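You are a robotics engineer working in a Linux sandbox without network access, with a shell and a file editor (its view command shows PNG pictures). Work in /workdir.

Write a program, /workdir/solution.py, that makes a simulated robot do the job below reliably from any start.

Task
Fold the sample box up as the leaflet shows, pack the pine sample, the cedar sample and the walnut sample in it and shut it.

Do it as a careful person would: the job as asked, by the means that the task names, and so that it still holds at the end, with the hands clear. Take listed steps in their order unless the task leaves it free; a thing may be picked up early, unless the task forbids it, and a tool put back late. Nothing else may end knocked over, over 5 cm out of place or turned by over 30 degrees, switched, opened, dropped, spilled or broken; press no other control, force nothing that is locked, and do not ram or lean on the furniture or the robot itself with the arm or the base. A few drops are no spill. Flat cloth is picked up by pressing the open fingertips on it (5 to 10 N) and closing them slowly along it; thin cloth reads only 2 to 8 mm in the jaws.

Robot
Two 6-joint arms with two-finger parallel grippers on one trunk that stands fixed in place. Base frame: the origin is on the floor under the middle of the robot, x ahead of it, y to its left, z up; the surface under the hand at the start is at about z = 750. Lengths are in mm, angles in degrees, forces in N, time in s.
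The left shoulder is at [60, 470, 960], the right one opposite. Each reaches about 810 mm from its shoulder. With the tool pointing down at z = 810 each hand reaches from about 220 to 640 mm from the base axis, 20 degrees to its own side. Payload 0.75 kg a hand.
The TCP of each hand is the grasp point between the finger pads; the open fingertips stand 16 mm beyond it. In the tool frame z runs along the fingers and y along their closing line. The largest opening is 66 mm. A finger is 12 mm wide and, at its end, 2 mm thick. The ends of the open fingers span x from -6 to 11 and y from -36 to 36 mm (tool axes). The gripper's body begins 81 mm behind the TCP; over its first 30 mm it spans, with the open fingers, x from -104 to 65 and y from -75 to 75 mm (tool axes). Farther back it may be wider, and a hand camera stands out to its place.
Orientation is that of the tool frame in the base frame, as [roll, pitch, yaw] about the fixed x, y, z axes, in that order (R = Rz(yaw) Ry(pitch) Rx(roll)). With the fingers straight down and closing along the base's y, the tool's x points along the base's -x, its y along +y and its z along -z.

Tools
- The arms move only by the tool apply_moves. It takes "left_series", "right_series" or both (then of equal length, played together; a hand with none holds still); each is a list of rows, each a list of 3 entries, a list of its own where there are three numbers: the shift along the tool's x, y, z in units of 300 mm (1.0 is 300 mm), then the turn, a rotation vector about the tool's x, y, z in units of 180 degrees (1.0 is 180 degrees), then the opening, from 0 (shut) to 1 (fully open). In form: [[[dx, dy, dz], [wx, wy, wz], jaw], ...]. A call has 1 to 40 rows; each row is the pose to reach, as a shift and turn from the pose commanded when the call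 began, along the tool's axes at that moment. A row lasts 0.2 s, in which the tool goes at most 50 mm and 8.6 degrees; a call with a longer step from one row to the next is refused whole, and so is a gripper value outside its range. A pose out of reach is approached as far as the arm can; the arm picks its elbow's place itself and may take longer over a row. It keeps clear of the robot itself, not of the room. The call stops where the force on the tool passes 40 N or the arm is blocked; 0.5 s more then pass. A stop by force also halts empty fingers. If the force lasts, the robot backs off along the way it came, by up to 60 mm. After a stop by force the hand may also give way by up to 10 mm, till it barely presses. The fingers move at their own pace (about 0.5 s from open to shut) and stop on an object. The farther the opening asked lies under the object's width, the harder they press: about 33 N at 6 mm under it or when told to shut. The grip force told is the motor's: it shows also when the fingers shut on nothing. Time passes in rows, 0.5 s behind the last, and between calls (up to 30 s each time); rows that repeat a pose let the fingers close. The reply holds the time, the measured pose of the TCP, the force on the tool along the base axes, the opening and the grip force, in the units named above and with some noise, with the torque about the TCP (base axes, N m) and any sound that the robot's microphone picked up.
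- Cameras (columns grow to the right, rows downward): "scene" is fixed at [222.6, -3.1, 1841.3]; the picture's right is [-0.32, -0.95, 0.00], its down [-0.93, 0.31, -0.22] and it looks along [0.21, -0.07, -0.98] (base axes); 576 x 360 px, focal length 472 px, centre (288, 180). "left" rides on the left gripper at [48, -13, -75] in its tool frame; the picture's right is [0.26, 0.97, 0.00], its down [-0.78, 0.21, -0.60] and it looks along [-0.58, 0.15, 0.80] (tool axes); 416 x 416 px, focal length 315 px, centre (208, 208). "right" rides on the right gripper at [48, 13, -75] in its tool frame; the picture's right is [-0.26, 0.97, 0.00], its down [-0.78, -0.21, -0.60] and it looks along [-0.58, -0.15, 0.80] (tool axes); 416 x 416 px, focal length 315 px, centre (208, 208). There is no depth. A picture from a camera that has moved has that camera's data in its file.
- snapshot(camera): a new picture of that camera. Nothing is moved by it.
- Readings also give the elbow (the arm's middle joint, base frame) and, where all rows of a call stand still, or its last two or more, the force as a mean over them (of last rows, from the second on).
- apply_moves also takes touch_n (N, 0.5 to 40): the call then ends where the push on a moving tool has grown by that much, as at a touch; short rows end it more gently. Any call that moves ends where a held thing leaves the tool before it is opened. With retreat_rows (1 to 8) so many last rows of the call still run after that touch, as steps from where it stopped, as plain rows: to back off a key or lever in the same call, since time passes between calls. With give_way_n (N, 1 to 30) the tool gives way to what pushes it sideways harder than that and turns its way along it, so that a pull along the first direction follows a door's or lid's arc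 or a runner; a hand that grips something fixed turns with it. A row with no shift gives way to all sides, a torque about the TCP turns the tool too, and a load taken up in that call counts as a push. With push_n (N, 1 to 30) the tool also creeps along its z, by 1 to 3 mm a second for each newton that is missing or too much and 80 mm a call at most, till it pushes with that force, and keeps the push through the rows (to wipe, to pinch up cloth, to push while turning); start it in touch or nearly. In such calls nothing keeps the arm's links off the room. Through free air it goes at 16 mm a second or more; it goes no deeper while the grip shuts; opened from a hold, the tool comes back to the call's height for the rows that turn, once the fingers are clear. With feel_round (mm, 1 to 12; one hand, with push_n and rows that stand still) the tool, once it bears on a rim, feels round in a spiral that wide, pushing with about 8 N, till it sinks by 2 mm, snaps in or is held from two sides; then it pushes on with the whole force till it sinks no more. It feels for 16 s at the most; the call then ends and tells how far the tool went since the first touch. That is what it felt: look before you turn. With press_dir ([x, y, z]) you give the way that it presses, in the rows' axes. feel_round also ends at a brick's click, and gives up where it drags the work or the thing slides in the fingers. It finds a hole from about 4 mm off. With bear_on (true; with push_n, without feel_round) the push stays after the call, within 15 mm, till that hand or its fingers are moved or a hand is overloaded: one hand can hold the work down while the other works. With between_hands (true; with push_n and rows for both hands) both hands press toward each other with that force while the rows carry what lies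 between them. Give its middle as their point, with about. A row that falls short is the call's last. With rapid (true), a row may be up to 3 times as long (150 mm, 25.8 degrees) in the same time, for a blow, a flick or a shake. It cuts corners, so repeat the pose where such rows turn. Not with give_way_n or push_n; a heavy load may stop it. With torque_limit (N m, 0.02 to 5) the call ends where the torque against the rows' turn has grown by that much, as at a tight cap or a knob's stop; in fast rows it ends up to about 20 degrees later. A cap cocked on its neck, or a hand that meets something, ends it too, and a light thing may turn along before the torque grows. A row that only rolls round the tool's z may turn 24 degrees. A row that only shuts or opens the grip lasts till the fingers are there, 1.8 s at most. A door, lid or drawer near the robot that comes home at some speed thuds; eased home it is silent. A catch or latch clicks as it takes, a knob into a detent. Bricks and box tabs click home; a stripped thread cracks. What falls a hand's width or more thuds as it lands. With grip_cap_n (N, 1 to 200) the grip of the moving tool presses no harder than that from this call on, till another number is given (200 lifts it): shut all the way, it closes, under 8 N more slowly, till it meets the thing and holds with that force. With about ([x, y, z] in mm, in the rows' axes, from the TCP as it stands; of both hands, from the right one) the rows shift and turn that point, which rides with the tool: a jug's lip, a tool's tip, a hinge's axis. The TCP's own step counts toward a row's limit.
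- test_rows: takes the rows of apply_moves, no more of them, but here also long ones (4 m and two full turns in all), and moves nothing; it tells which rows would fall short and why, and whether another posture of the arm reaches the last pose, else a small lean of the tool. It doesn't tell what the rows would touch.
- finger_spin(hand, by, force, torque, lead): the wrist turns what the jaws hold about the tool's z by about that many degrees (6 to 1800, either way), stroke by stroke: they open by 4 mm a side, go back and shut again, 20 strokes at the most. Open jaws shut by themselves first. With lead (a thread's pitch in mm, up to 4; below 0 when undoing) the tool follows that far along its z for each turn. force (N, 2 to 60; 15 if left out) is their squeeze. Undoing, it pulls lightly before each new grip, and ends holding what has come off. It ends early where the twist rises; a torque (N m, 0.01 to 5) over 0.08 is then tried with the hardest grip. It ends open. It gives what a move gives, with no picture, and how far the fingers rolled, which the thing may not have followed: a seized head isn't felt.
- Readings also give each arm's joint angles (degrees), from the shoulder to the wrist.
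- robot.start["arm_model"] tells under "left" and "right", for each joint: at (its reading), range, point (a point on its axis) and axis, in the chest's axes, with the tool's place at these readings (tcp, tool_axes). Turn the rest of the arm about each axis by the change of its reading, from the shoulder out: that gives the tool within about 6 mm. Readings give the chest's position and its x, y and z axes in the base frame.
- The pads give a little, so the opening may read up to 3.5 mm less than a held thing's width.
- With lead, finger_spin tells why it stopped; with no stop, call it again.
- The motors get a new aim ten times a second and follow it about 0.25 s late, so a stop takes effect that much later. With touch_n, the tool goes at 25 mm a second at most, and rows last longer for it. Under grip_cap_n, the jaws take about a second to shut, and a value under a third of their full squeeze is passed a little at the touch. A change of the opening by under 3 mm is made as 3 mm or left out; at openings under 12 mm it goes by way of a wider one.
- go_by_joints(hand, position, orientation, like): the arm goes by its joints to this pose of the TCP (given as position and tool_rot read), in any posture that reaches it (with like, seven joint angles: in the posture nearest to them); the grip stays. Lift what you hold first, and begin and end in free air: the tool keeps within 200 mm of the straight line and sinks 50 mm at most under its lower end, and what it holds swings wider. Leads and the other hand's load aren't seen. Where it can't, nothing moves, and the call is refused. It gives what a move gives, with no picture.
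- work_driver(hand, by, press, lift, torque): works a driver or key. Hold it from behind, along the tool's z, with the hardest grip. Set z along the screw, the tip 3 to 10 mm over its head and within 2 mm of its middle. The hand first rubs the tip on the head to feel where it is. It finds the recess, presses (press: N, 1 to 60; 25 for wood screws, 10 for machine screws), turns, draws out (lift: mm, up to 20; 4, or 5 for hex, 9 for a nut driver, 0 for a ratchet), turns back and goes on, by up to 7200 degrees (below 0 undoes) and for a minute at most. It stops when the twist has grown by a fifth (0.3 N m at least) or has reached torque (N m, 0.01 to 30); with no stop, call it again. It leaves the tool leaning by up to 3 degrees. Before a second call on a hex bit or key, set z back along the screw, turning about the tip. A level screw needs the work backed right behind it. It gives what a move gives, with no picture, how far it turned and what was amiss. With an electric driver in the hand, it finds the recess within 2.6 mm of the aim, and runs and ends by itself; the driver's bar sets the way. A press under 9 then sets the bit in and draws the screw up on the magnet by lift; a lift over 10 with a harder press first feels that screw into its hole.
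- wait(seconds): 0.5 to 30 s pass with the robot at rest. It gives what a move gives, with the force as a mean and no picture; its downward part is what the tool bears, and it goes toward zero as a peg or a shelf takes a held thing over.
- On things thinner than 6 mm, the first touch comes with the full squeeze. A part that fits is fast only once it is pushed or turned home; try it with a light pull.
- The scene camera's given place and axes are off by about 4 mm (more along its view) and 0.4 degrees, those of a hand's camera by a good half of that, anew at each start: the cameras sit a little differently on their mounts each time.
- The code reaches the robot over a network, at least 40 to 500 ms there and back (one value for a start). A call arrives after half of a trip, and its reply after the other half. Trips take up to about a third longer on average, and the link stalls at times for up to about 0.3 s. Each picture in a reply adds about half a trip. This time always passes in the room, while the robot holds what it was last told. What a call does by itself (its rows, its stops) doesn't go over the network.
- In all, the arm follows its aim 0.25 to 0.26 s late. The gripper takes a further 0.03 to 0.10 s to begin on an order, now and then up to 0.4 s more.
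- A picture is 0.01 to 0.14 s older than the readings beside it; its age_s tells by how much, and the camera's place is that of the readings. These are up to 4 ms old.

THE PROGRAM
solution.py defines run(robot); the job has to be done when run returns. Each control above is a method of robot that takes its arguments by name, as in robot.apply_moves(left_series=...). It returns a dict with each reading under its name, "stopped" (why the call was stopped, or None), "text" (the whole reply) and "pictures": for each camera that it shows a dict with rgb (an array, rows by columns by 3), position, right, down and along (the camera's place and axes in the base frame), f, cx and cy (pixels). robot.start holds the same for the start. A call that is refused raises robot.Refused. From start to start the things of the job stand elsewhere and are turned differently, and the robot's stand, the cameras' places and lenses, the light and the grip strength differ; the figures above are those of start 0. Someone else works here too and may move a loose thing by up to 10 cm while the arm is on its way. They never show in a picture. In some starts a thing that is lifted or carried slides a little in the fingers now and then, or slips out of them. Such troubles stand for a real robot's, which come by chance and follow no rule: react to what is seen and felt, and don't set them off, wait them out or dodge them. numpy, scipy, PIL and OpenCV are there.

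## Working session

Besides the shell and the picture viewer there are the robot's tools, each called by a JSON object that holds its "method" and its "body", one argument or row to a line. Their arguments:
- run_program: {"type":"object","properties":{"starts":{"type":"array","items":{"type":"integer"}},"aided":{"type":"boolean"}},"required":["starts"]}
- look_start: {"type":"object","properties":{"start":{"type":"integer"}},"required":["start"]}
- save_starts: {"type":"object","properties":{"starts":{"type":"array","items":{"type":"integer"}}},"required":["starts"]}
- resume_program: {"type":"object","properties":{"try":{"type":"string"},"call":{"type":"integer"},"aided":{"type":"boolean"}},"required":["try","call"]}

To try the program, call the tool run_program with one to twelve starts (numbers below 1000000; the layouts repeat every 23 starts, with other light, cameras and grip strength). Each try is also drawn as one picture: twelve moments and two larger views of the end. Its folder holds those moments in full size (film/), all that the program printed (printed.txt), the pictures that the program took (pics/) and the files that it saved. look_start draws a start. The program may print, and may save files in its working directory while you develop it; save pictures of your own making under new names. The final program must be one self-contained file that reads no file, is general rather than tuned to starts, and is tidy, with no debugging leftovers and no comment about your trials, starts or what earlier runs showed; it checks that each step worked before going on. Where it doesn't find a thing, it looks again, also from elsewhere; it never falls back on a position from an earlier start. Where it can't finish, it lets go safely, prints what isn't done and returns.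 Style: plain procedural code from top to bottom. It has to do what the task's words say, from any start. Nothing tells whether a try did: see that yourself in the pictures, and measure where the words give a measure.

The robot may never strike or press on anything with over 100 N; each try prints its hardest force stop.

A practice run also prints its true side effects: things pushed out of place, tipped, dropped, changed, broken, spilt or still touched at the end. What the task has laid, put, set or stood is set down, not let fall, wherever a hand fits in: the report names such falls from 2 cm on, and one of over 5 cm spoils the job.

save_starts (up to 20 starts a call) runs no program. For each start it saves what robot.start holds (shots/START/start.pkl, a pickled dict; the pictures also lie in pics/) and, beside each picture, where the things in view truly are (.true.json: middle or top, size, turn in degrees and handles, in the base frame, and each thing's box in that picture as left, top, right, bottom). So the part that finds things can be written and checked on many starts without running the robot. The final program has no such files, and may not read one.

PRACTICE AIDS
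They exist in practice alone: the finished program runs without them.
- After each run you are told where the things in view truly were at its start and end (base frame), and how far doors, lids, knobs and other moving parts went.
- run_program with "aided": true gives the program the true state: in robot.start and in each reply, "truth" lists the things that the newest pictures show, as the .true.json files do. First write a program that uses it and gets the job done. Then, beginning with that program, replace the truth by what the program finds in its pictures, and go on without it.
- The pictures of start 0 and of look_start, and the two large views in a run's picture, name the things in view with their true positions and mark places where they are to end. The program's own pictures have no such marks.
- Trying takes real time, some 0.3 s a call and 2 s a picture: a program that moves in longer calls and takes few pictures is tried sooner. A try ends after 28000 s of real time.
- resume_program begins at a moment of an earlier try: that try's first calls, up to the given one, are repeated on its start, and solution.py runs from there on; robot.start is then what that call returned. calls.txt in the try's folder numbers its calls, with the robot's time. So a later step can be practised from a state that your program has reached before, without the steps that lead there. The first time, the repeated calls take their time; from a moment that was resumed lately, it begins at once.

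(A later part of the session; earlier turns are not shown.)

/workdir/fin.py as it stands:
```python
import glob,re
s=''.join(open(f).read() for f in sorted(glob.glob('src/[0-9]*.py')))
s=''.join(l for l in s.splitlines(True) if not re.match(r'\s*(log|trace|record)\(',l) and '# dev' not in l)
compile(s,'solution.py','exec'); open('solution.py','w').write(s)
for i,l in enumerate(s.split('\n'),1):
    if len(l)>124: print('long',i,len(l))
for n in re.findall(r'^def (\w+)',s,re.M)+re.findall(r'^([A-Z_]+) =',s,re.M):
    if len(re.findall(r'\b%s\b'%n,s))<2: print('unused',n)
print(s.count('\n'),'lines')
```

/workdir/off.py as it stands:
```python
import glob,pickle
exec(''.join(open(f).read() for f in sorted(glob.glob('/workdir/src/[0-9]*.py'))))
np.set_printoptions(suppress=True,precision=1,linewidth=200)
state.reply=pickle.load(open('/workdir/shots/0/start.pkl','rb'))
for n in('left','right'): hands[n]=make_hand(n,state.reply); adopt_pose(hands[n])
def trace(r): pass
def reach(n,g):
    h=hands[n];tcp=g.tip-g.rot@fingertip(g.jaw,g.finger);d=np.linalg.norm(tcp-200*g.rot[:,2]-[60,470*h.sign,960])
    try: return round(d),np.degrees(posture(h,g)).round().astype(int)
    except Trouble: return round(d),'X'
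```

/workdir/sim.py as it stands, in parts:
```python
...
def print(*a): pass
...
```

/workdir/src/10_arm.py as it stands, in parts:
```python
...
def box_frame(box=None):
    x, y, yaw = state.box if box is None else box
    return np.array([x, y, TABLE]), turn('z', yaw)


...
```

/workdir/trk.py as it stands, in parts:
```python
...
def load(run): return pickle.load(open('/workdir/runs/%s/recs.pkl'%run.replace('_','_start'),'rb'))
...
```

```bash
cd /workdir && cat > tmp/g.py <<'E'
exec(open('trk.py').read())
import sys
for run in sys.argv[1].split(','):
  out=[]
  for r in load(run):
    if r['tag']=='look' and r['box'] is not None and 'walnut' in r['step'] or ('cedar' in r['step'] and r['tag']=='look'):
        o,ax=box_frame(r['box'])
        out.append('%d:'%r['call']+','.join('%s%.0f'%(w[0],((t[:3]-o)@ax)[0]) for w,t in r['samples'].items() if abs(((t[:3]-o)@ax)[1])<60))
  print(run,*out[-6:])
E
python3 tmp/g.py 089_307,084_307,078_300,078_303,078_304,080_305,080_306,080_307,074_200,074_201,074_203,074_204; awk '/^#58[5-9]/{p=1} /^#657/{p=0} p' runs/089_start307/log.txt | grep -E "make_room|^==|shift_box" | cut -c1-110
```

```text
089_307 569:p61 592:p61,c-38 613:p61,c-51 637:p61,c-52 662:p61,c-52 686:p61,c-51,w2
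084_307 458:p39 472:p39 480:p39 505:p39,c-37 525:p48,c-52,w1 541:p54,c-52,w2
078_300 377:p37,c-41 398:p50,c-55,w-2
078_303 397:p38,c-38 426:p53,c-51,w1
078_304 401:p41,c-39 428:p50,c-52,w0
080_305 435:p38,c-39 466:p49,c-54,w-2
080_306 424:p38,c-36 457:p50,c-52,w0
080_307 390:p38,c-37 413:p51,c-52,w1
074_200 385:p41,c-37 413:p51,c-48,w1
074_201 372:p37,c-39 397:p49,c-52,w-1
074_203 395:p38 418:p38,c-39 448:p49,c-53,w-2
074_204 355:p39,c-38 385:p53,c-48,w2
== 592 ptcs 0.90 402,45,0  nbe=95
#593 1237s make_room | r [0 2 19] e[-0.1 -2.1 0.4] F[0 0 4] 4 w6.2/0
#594 1240s make_room | r [1 5 19] e[0.7 0.6 0.4] F[2 1 0] 2 w43.2/0
#595 1242s make_room | r [-2 -11 97] e[-2. -1.4 -3. ] F[11 14 -2] 18 w39.2/0
== 613 ptws 0.89 403,45,0  
#614 1281s make_room | r [-2 4 18] e[-1.7 -0.4 -0.7] F[2 2 3] 5 w6.8/0
#615 1283s make_room | r [-2 4 18] e[-1.9 -0.3 -0.7] F[-8 -12 1] 14 w43.6/0
#616 1285s make_room | r [-2 -11 96] e[-2.2 -1.3 -3.7] F[10 14 -2] 17 w39.6/0
== 637 ptws 0.90 403,45,0  
#638 1325s make_room | r [0 2 19] e[-0.4 -1.9 0.4] F[-2 -3 3] 5 w5.8/0
#639 1327s make_room | r [-1 4 18] e[-0.6 -0.5 -0.9] F[-3 -4 2] 5 w43.8/0
#640 1329s make_room | r [-2 -13 97] e[-2.1 -3.5 -3.1] F[11 14 -2] 18 w38.8/0
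```

```bash
cd /workdir && python3 fin.py && wc -l solution.py && diff -r src bak/src088 && echo same
```

```text
unused run
1646 lines
1646 solution.py
same
```

```bash
cd /workdir && cat src/60_pack* src/70_run*
```

```text
def inside(x, y, z, jaw=None, push=0):
    """The right hand's aim over the box's floor; without a jaw it holds a sample."""
    return aim((x, y, z), lean(90, 20, 90), jaw or 0.56, push=(0, 0, -push), shut=not jaw)


def sample_grip(piece, z, jaw=None, back=0):
    """The right hand's aim for taking a sample across its width."""
    heading = (piece.yaw + 40) % 180 - 40
    tip = [*piece.place - ray(heading)[0] * back, TABLE + z]
    return room_aim(tip, lean(heading, 20, heading), jaw or 0.56, shut=not jaw)


def take_sample(piece, floor):
    """Looks at a sample again from close above it, and grips it. floor is the height on which it lies."""
    move(right=[sample_grip(piece, 130, 0.9, 50), sample_grip(piece, 46 + 6 * floor, 0.9, 25 + 5 * floor)], step=25)
    settle('right')
    seen = see_close(piece, 26 + floor)
    record('close')
    log('close', seen.place - piece.place, seen.yaw - piece.yaw, seen.scale)
    if seen.labelled and seen.wood != piece.wood:
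        raise Trouble('the %s sample lies where the %s sample was thought to be' % (seen.wood, piece.wood))
    piece.place, piece.yaw = seen.place, seen.yaw
    jaw = 0.72 if floor else 0.85
    move(right=sample_grip(piece, 36 + floor, jaw), step=15)
    settle('right')
    move(right=sample_grip(piece, 15 + floor, jaw), step=10)
    move(right=sample_grip(piece, 15 + floor), rest=2)
    if not 33 < state.reply['right_width'] < 40:
        raise Trouble('the %s sample was missed' % piece.wood)


def held_offset(piece):
    """How far the held sample's middle is from the fingertips, in the box's frame."""
    origin, axes = box_frame()
    tip = tip_now(hands['right'])
    heading = np.degrees(np.arctan2(-hands['right'].aim.rot[1, 0], -hands['right'].aim.rot[0, 0]))
    flipped = (piece.yaw + 40) % 360 > 180
    expected = SimpleNamespace(place=(origin + axes @ tip)[:2], yaw=heading + 180 * flipped, wood=piece.wood)
    seen = see_close(expected, tip[2] + 11)
    record('held')
    log('held', seen.place - expected.place, seen.scale, seen.yaw - expected.yaw)
    return (seen.place - expected.place) @ axes[:2, :2]


def lay_flat(x, y, z):
    """Takes a sample off the front wall and presses it down flat, on the side to which it leans."""
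    spot = 4 if y > -95 else -175
    move(right=[inside(x, y - 20, z + 70, 0.85), inside(x, y - 8, z + 25, 0.85)], step=20)
    settle('right')
    move(right=inside(x, y, z, 0.85), step=10)
    move(right=inside(x, y, z), rest=2)
    move(right=[inside(x, y, z + 12), inside(x, spot, z + 12)], step=12)
    move(right=[inside(x, spot, 45), inside(x, spot, 16, push=8)], step=5, rest=2)
    move(right=inside(x, spot, 18))
    move(right=inside(x, spot, 18, 0.7), rest=2)
    move(right=[inside(x, spot, 38, 0.7), inside(x, spot - 10, 100, 0.8)], step=15)


def pack(piece, slot):
    """Takes a sample and sets it down lengthwise in the box, slot mm beyond the middle."""
    if piece.perch is not None:
        lay_flat(*piece.perch)
        return
    in_box = np.abs(in_box_frame(piece)[0]).max() < 80
    if in_box:
        slot *= 1.25
    elif slot == 0:
        make_room()
    take_sample(piece, 3 if in_box else 0)
    state.carrying = True
    move(right=[sample_grip(piece, 21), sample_grip(piece, 52)], step=12)
    held_offset(piece)
    clear = in_box_frame(piece)[0][1] < -190
    move(right=[inside(slot, -170, 84) if clear else sample_grip(piece, 84), inside(slot, 4, 84)], step=20)
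    y = 4 - held_offset(piece)[1]
    move(right=inside(slot, y, 50), step=20)
    settle('right')
    move(right=[inside(slot, y, 25), inside(slot, y, 18, push=3)], step=8, rest=1)
    state.carrying = False
    move(right=inside(slot, y, 18))
    move(right=inside(slot, y, 18, 0.7), rest=2)
    move(right=[inside(slot, y, 38, 0.7), inside(slot * 0.9, y - 4, 48, 0.85), inside(slot * 0.9, -10, 100, 0.85)],
         step=15)


def make_room():
    """Spreads the two outer samples with the backs of the fingers."""
    move(right=[inside(0, 4, 70, 0.1), inside(0, 4, 19, 0.1)], step=20)
    move(right=[inside(0, 4, 19, jaw) for jaw in np.linspace(0.2, 0.66, 5)], rest=1)
    move(right=[inside(0, 4, 36, 0.55), inside(0, -10, 100, 0.6)], step=20)


def shut_lid():
    """Brings the lid over with one hand, while the other first backs the box and then tucks the flap in."""
    def behind(wall, lid, out, tilt, jaw=0.0):
        place = on_panel('lid', (0, 142.6 + out, -1), {'back wall': wall, 'lid': lid})
        return aim(place, lean(-90, tilt, 0), jaw, -1)

    def corner(lid, gap=0, push=0):
        rear = np.array([0, 94 + gap, 41])
        line = on_panel('lid', [(0, 142.6 + out, -1) for out in np.arange(20, 80, 0.25)], {'back wall': 90, 'lid': lid})
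        upper = line[np.abs(np.linalg.norm(line - rear, axis=1) - OPENING).argmin()]
        return aim(upper, lean(-90, np.degrees(np.arctan2(upper[2] - rear[2], rear[1] - upper[1])), 0), 1.0, -1,
                   (0, -push, 0))

    def stop(y=-94, z=26, push=0):
        return aim((0, y, z), lean(90, 50, 90), 0.8, push=(0, 0, -push))

    def tuck(lid, flap, out=26, gap=0):
        place = on_panel('flap', (0, 316 + out, -gap), {'back wall': 90, 'lid': lid, 'flap': flap})
        return stop(place[1] - 3, place[2])

    wall, lid = folds['back wall'], folds['lid']
    move(right=[stop(-125, 90), stop(-110), stop()], step=20)
    start = on_panel('lid', (0, 300, -22))
    move(left=[aim(start + [0, 90, 230], lean(-90, 25, -30)), aim(start + [0, 70, 110], lean(-90, 45, 0)),
               aim(start + [0, 60, 0], lean(-90, 55, 0))])
    move(left=[behind(a, lid, 157, 55) for a in np.linspace(wall, 90, 9)])
    move(left=[behind(90, 25, 125, 55), behind(90, 32, 90, 52, 0.5), corner(38, 8)], step=15)
    move(left=[corner(44, 6), corner(50, 3), corner(56), corner(62), corner(66)], step=6)
    move(right=[stop(-125), stop(-130, 105), tuck(66, 60, gap=10)], step=20)
    move(right=[tuck(66, c) for c in (60, 75, 90, 105, 118)], step=6)
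    move(right=[tuck(b, 120) for b in (69, 72, 75)], left=[corner(b) for b in (69, 72, 75)], step=6)
    move(right=[tuck(b, 120, r) for b, r in ((78, 23), (81, 15))], left=[corner(b) for b in (78, 81)], step=6)
    move(right=[stop(-110, 65), stop(-110, 90)], step=10)
    move(right=[stop(-70, 95), stop(-70, 58, 10)], left=[corner(81), corner(88)], step=8)
    pause(8)
    move(left=corner(85, 6))
    let_off('left')
    let_off('right')
    folds.update({'back wall': 88.0, 'lid': 92.0, 'flap': 86.0})


# ---------------------------------------------------------------- the job

def back_off():
    """Lets go, draws the fingers back along their length and lifts them."""
    state.carrying = False
    low = [name for name, hand in hands.items() if tip_now(hand)[2] < 200]
    for name in low * 3:
        if name in low:
            hand = hands[name]
            adopt_aim(hand)
            tip, rot, jaw = hand.aim.tip, hand.aim.rot, state.reply[name + '_width'] / OPENING
            jaw = min(1, jaw + 0.2) if hand.aim.shut else jaw
            back = [room_aim(tip - rot[:, 2] * 45 + [0, 0, up], rot, jaw) for up in (0, 70)]
            try:
                move(**{name: room_aim(tip, rot, jaw)}, rest=2, grip_cap_n=200)
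                move(**{name: back}, step=12)
                low.remove(name)
            except Trouble as trouble:
                print('backing off: %s' % trouble)


def work(what, done, step, place, *guesses, tries=5):
    """Does a step, and looks at what came of it, until it is done."""
    for _ in range(tries):
        if done():
            return
        state.step = what  # dev
        try:
            if place is not None:
                place_box(place)
            step()
        except Trouble as trouble:
            print('%s: %s' % (what, trouble))
            back_off()
        look(*guesses)
    if not done():
        raise Trouble('%s did not work' % what)


def set_up():
    for name in hands:
        travel(name, aside(name))
    for _ in range(3):
        find_blank()
        if calibrate():
            look()
            return
        for hand in hands.values():
            hand.offset, hand.mount = np.zeros(6), np.zeros(6)
            adopt_aim(hand)
    raise Trouble('the pictures of the flat box did not agree')


def fold_tray():
    for side, name in SIDES.items():
        wall, ears = name + ' side', ['%s %s ear' % (name, end) for end in ENDS.values()]
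        work('raising the ' + wall, lambda: folds[wall] > 79, lambda: fold_side(side), TRAY_PLACE,
             spread({wall: range(0, 131, 3)}), *[spread({ear: range(-60, 16, 3)}) for ear in ears])
    for end in ENDS:
        for side in (-1, 1):
            wall, ear = SIDES[side] + ' side', '%s %s ear' % (SIDES[side], ENDS[end])
            work('folding the ' + ear, lambda: folds[ear] > 76, lambda: fold_ear(side, end), TRAY_PLACE,
                 spread({wall: range(45, 111, 3)}), spread({ear: range(-60, 161, 3)}))
    work('raising the front wall', lambda: folds['front wall'] > 33, raise_front, TRAY_PLACE,
         spread({'front wall': range(0, 91, 5), 'inner wall': range(0, 46, 5)}))
    state.clicks = 0
    work('locking the front wall', is_locked, lock_front, TRAY_PLACE,
         spread({'front wall': range(30, 96, 5), 'inner wall': range(15, 91, 5)}))
    state.fixed = ['far side', 'near side', 'far front ear', 'near front ear', 'front wall', 'inner wall']
    folds.update(dict.fromkeys(state.fixed, 90.0))


def is_locked():
    """The front wall is locked when both tabs have clicked, or when it stays rolled in without a hand."""
    return state.clicks > 1 or min(folds['front wall'], folds['inner wall']) > 85


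def fold_lid():
    wall = {'back wall': range(0, 65, 3)}
    work('raising the lid', lambda: folds['back wall'] > 25, raise_lid, TRAY_PLACE,
         spread({**wall, 'lid': range(0, 37, 4)}))
    state.fixed.append('lid')
    for side, name in SIDES.items():
        wing = name + ' wing'
        work('folding the ' + wing, lambda: folds[wing] > 82, lambda: fold_wing(side), WING_PLACES[side],
             spread({**wall, wing: (0, 88), 'flap': (-20, 0)}), spread({wing: range(-8, 121, 4)}),
             spread({'flap': range(-32, 33, 4)}))
    work('folding the flap', lambda: folds['flap'] > 42, fold_flap, PACK_PLACE,
         spread({**wall, 'flap': (-20, 0, 30, 58)}), spread({'flap': range(-32, 101, 4)}))


def is_packed(wood):
    """Whether a sample lies in its part of the box, clear of where the wings and the flap come down."""
    piece = find_sample(wood)
    if piece.perch is not None:
        return False
    middle, reach = in_box_frame(piece)
    log('packed', wood, middle, reach, piece.scale)
    return abs(middle[0] - 1.2 * SLOTS[wood]) < 16 and np.all(np.abs(middle - [0, 6]) + reach < [79, 80])


def pack_samples():
    """Packs one sample after another, and then makes sure that all three still lie in their places."""
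    for wood, slot in [*SLOTS.items()] * 2:
        work('packing the %s sample' % wood, lambda: is_packed(wood), lambda: pack(find_sample(wood), slot), PACK_PLACE,
             tries=9)


def is_level():
    """Whether the lid lies level, judged by the slope at which its print looks the same to both hands' cameras."""
    face = np.stack([*np.meshgrid(np.arange(-76.0, 77), np.arange(150.0, 310)), np.zeros((160, 153))], -1)
    slopes, matches = np.arange(-10, 30, 0.5), []
    for slope in slopes:
        points, prints = on_panel('lid', face, {'back wall': 88, 'lid': 92 - slope}), []
        for view in state.views:
            light = np.float32(sample(view.light, project(view, camera_of(view), points)))
            prints.append(cv2.GaussianBlur(light, (0, 0), 1) - cv2.GaussianBlur(light, (0, 0), 5))
        matches.append(cv2.matchTemplate(prints[0], prints[1][:, 5:-5], cv2.TM_CCORR_NORMED).max())
    log('level', max(matches), slopes[np.argmax(matches)])
    return max(matches) > 0.6 and slopes[np.argmax(matches)] < 3


def shut_box():
    state.fixed = [panel for panel in folds if panel not in ('back wall', 'lid')]
    lid = spread({'back wall': range(4, 96, 6), 'lid': range(8, 96, 6), 'flap': (60, 86)})
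    work('shutting the lid', lambda: folds['back wall'] + folds['lid'] > 162, shut_lid, None, lid)
    work('pressing the lid home', is_level, lambda: press_home(-72, 12), None, lid)


def run(robot):
    state.robot, state.reply = robot, robot.start
    for name in ('left', 'right'):
        hands[name] = make_hand(name, robot.start)
        adopt_pose(hands[name])
    stages = [('finding the blank', set_up), ('folding the tray', fold_tray), ('folding the lid', fold_lid),
              ('packing the samples', pack_samples), ('shutting the box', shut_box)]
    for index, (_, stage) in enumerate(stages):
        try:
            stage()
        except Trouble as trouble:
            back_off()
            print('Stopped, as %s. Not done: %s.' % (trouble, ', '.join(what for what, _ in stages[index:])))
            return
    print('The box is folded, packed and shut.')
```

```bash
cd /workdir && ls runs | tail -20; ls runs/089_start307 | head -30; grep -n -i -E "packed|close|held|packing|box" runs/089_start307/log.txt | head -120
```

```text
084_start307
085_start400
085_start401
085_start402
085_start403
086_start401
087_start404
087_start405
087_start406
087_start407
087_start408
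087_start424
088_start409
088_start410
088_start411
088_start412
088_start413
088_start414
088_start430
089_start307
calls.txt
film
film.png
log.txt
pics
printed.txt
recs.pkl
solution.py
state_1003.pkl
state_361.pkl
state_390.pkl
state_408.pkl
state_429.pkl
state_450.pkl
state_465.pkl
state_478.pkl
state_498.pkl
state_528.pkl
state_569.pkl
state_592.pkl
state_613.pkl
state_637.pkl
state_662.pkl
state_686.pkl
state_703.pkl
state_724.pkl
state_737.pkl
state_761.pkl
state_774.pkl
state_787.pkl
2:packed pine [ -71.4 -315.9] [28.6 52.8] 0.996183854249879
9:close [-1.1 -2. ] -1.4708384048150407 1.0020754086663037
15:held [2.6 1.9] 1.0276644310403493 -359.653224129695
26:packed pine [ 299.4 -395.5] [22.5 51.2] 0.9768795364879256
35:close [ 4. -1.] 0.0 1.0031115027655746
44:held [-0.7 -3.3] 0.9225551654188475 -358.89951423576775
53:packed pine [ -86.4 -468.2] [44.1 51.9] 1.0003462004604322
57:close [-2.  -4.9] -0.8913758503757379 0.9790039598809619
62:held [5.1 3.1] 1.0370558155388436 -359.45285366315807
71:packed pine [ -94.5 -186.9] [20.8 50.7] 1.0003462004604322
75:close [-1. -1.] 0.0 1.0003462004604322
80:held [2.4 2.6] 1.079268244968941 -360.11025473147856
82:held [2.7 3.4] 1.0529604749338186 -360.8427135937464
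93:packed pine [37.4 -1.4] [19.4 50.2] 1.0
95:packed cedar [  51.1 -313.2] [33.5 53.4] 0.9986139979479092
100:close [ 0.  -2.1] 0.46580908276499144 1.0236131757250908
107:held [2.7 2.1] 1.048676781324804 -359.5564286335659
144:packed cedar [  17.8 -144.9] [50.1 19.1] 1.0
148:close [-1.  -0.9] -1.5074357587749603 1.0003462004604322
154:held [-2.7 -0.4] 0.9736842105263158 1.5074357587749603
174:packed cedar [ 218.7 -490.1] [48.3 49.2] 0.9864034112627006
204:packed cedar [ 278.1 -510.9] [48.8 48.8] 1.0048359522124624
221:close [ 4.  -1.9] 1.0401722100007689 0.9864034112627006
226:held [-0.3 -0.8] 0.9506522035888654 -360.16435779426325
235:packed cedar [  -2.2 -155.4] [20.4 50.5] 1.0003462004604322
239:close [0.  0.9] 0.038635044389152995 1.0266531159542718
244:held [ 2.2 -2.4] 1.001384083707392 -361.54398678979754
246:held [ 2.4 -2.5] 1.0266531159542718 -361.5655685848051
259:packed cedar [-36.    6.6] [20.3 50.5] 1.0003462004604322
261:packed walnut [ 135.1 -314.4] [20.3 50.5] 1.0003462004604322
267:close [ 0.  -2.1] -0.038635044389138784 1.0266531159542718
273:held [1.5 2. ] 1.0529604749338186 -360.03670453022113
282:packed walnut [ 154.5 -104.7] [21.7 51. ] 1.001384083707392
289:close [1. 0.] 0.0 1.001384083707392
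297:held [3.5 6.7] 1.079268244968941 -358.39739011005935
306:packed walnut [ 262.2 -243.8] [34.7 53.5] 1.0072452215265597
313:close [ 1. -2.] 0.0 1.0072452215265597
322:held [-0.5 -0.7] 0.9832390364352317 -364.3016098172007
331:packed walnut [  96.5 -193. ] [48.5 49.1] 1.0236131757250908
338:close [ 0.  -2.9] -1.0416266760099688 1.0048359522124624
343:held [5.2 2.3] 1.0608233879340196 -358.99491399474584
345:held [2.5 5.1] 1.079268244968941 -358.86203999859094
356:packed walnut [ 2.3 -0.3] [19.3 50.1] 1.0263157894736843
358:packed pine [62.6  2.5] [23.9 51.6] 1.0055249039233052
365:close [ 0. -1.] 0.0 1.0055249039233052
376:packed pine [68.2  1. ] [19.1 50. ] 1.0003462004604322
379:close [ 1.  -0.1] -0.038635044389138784 1.0266531159542718
386:held [ 4.2 12.9] 1.1578947368421053 -361.5061504090737
388:held [ 2.4 10. ] 1.079268244968941 -360.0184561068958
398:packed pine [67.5  1.4] [19.8 50.3] 1.0266531159542718
403:#729 1480s shift_box | r [12 -84 20] e[-5.5 2.3 -0.1] F[-8 -9 3] 12 w8.4/33
404:#730 1482s shift_box | r [12 -84 20] e[-5.2 2.5 -0.1] F[-5 -5 14] 15 w8.4/33
412:close [ 0.9 -1. ] -1.4688007143858215 1.0263157894736843
419:held [1.5 3.4] 1.0526315789473684 -360.00146249499653
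421:held [1.7 3.3] 1.0526315789473684 -360.7415537107066
434:packed pine [67.5 -0.3] [19.1 50. ] 1.0
439:#766 1539s shift_box | r [19 -89 20] e[-5.1 3. 0.1] F[-7 -9 4] 12 w8.4/33
440:#767 1541s shift_box | r [19 -89 20] e[-5. 3. 0.1] F[0 1 15] 15 w8.4/33
450:#779 1562s shift_box | r [1 -87 20] e[-4.9 4.2 -0.3] F[-7 -9 4] 12 w8.4/33
451:#780 1564s shift_box | r [1 -87 20] e[-4.5 4.3 -0.2] F[-1 1 12] 12 w8.4/33
461:close [ 1. -1.] 0.0 1.0263157894736843
469:held [ 4.5 14.9] 1.1845028878870418 -361.27888013697265
471:held [1.9 9.8] 1.105263157894737 -360.4329144014135
482:packed pine [67.1 -2. ] [19. 50.] 1.0
487:#817 1623s shift_box | r [21 -87 19] e[-2.7 1.7 -0.6] F[-7 -10 4] 12 w8.4/33
488:#818 1625s shift_box | r [22 -87 19] e[-2.5 1.8 -0.7] F[-4 -4 12] 13 w8.4/33
497:close [ 0.1 -1. ] 1.4688007143858215 1.0266531159542718
502:held [2.  2.4] 1.0263157894736843 -361.4746766299105
504:held [1.9 2.3] 1.0263157894736843 -360.44899434388344
517:packed pine [68.1 -0.9] [19.1 50. ] 1.0
522:#853 1682s shift_box | r [18 -92 19] e[-5.4 2.8 -1.5] F[-8 -10 3] 13 w8.4/33
523:#854 1684s shift_box | r [19 -92 18] e[-5.1 2.8 -1.7] F[-6 -7 8] 12 w8.4/33
534:close [ 1. -1.] 0.0 1.0263157894736843
543:held [1.3 6.2] 1.0789473684210527 -360.00585011691595
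545:held [2. 6.] 1.0789473684210527 -360.80031719130847
558:packed pine [67.4 -2.6] [19.7 50.3] 1.0003462004604322
563:#895 1748s shift_box | r [18 -90 19] e[-5.3 1.9 -0.7] F[-7 -9 4] 12 w8.4/33
564:#896 1749s shift_box | r [18 -90 19] e[-5.1 2. -0.7] F[-4 -3 14] 15 w8.4/33
574:close [ 0.9 -0.9] -1.4688007143858215 1.0
581:held [2.6 8.1] 1.079268244968941 -361.39718102729637
583:held [3.  6.7] 1.1055763967157899 -361.97971648848375
594:packed pine [67.1 -2.6] [19. 50.] 1.0
599:#932 1807s shift_box | r [19 -91 19] e[-3.8 1.4 -0.8] F[-7 -9 3] 12 w8.4/33
600:#933 1808s shift_box | r [20 -91 19] e[-3.3 1.5 -1. ] F[-5 -5 15] 16 w8.4/33
610:close [ 0.9 -1. ] -1.4688007143858215 1.0263157894736843
617:held [2.2 6.5] 1.131578947368421 -360.0
619:held [2.5 6.1] 1.105263157894737 -360.5268806232517
632:packed pine [67.1 -3.4] [19.3 50.1] 1.0
637:#971 1868s shift_box | r [19 -90 20] e[-3.1 1.1 -0.2] F[-9 -9 4] 13 w8.4/33
638:#972 1869s shift_box | r [20 -90 20] e[-2.7 1.4 -0.2] F[-8 -9 14] 19 w8.4/33
649:close [ 1.  -0.9] 0.0 1.0
655:held [ 1. -0.] 1.0263157894736843 -360.0
657:held [ 0.8 -0.1] 1.0263157894736843 -360.33448559467854
668:packed pine [67.6 -4.7] [19. 50.] 1.0
```

```bash
cd /workdir && cat tmp/put.py; cat body.py | head; cat tmp/g.py; cat tmp/chk.py
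```

```text
def job():
    state.verbose=False
    state.fixed.append('lid'); folds.update({'back wall':8,'lid':15,'flap':59})
    real=held_offset; puts={k:list(v) for k,v in PUTS.items()}
    def hook(piece):
        r=real(piece)
        if puts.get(piece.wood):
            x,y,yaw=puts[piece.wood].pop(0); p=SimpleNamespace(place=np.array([x,y],float),yaw=yaw)
            move(right=[sample_grip(piece,90),sample_grip(p,90),sample_grip(p,30),sample_grip(p,14)],step=20)
            state.carrying=False
            move(right=sample_grip(p,14,0.8),rest=3); move(right=sample_grip(p,80,0.8))
            T=things(state.robot.snapshot(camera='right')); t=T.get(piece.wood+' sample'); print(state.calls,'put',t and (t['centre'],t['yaw'],t['tilt']))
            raise Trouble('put')
        return r
    globals()['held_offset']=hook
    try: pack_samples()
    except Trouble as t: print('STOP',t); back_off()
    print(state.samples)
PUTS={'pine':[(690,-360,90),(300,-430,55),(300,-150,90)],'cedar':[(420,-100,0),(620,-440,135),(400,-112,90)],'walnut':[(560,-60,90),(670,-200,110),(500,-150,45)]}
def job():
    state.verbose=False
    state.fixed.append('lid'); folds.update({'back wall':8,'lid':15,'flap':59})
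    real=held_offset; puts={k:list(v) for k,v in PUTS.items()}
    def hook(piece):
        r=real(piece)
        if puts.get(piece.wood):
            x,y,yaw=puts[piece.wood].pop(0); p=SimpleNamespace(place=np.array([x,y],float),yaw=yaw)
            move(right=[sample_grip(piece,90),sample_grip(p,90),sample_grip(p,30),sample_grip(p,14)],step=20)
exec(open('trk.py').read())
import sys
for run in sys.argv[1].split(','):
  out=[]
  for r in load(run):
    if r['tag']=='look' and r['box'] is not None and 'walnut' in r['step'] or ('cedar' in r['step'] and r['tag']=='look'):
        o,ax=box_frame(r['box'])
        out.append('%d:'%r['call']+','.join('%s%.0f'%(w[0],((t[:3]-o)@ax)[0]) for w,t in r['samples'].items() if abs(((t[:3]-o)@ax)[1])<60))
  print(run,*out[-6:])
import sys,glob,json,numpy as np
from PIL import Image,ImageDraw
cols=[]
for run in sys.argv[1:]:
    L=sorted(glob.glob('runs/%s/pics/*left.png'%run)); R=sorted(glob.glob('runs/%s/pics/*right.png'%run))
    num=lambda f:int(f.split('/')[-1][:3])
    looks=[r for r in R if any(0<num(r)-num(l)<=2 for l in L)]
    ims=[Image.open(f).convert('RGB').crop((90,50,330,330)) for f in looks[-3:]]
    ImageDraw.Draw(ims[0]).text((3,3),run,fill=(0,255,255)); cols.append(np.vstack([np.array(i) for i in ims]))
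Image.fromarray(np.hstack(cols)).save('tmp/a.png')
```

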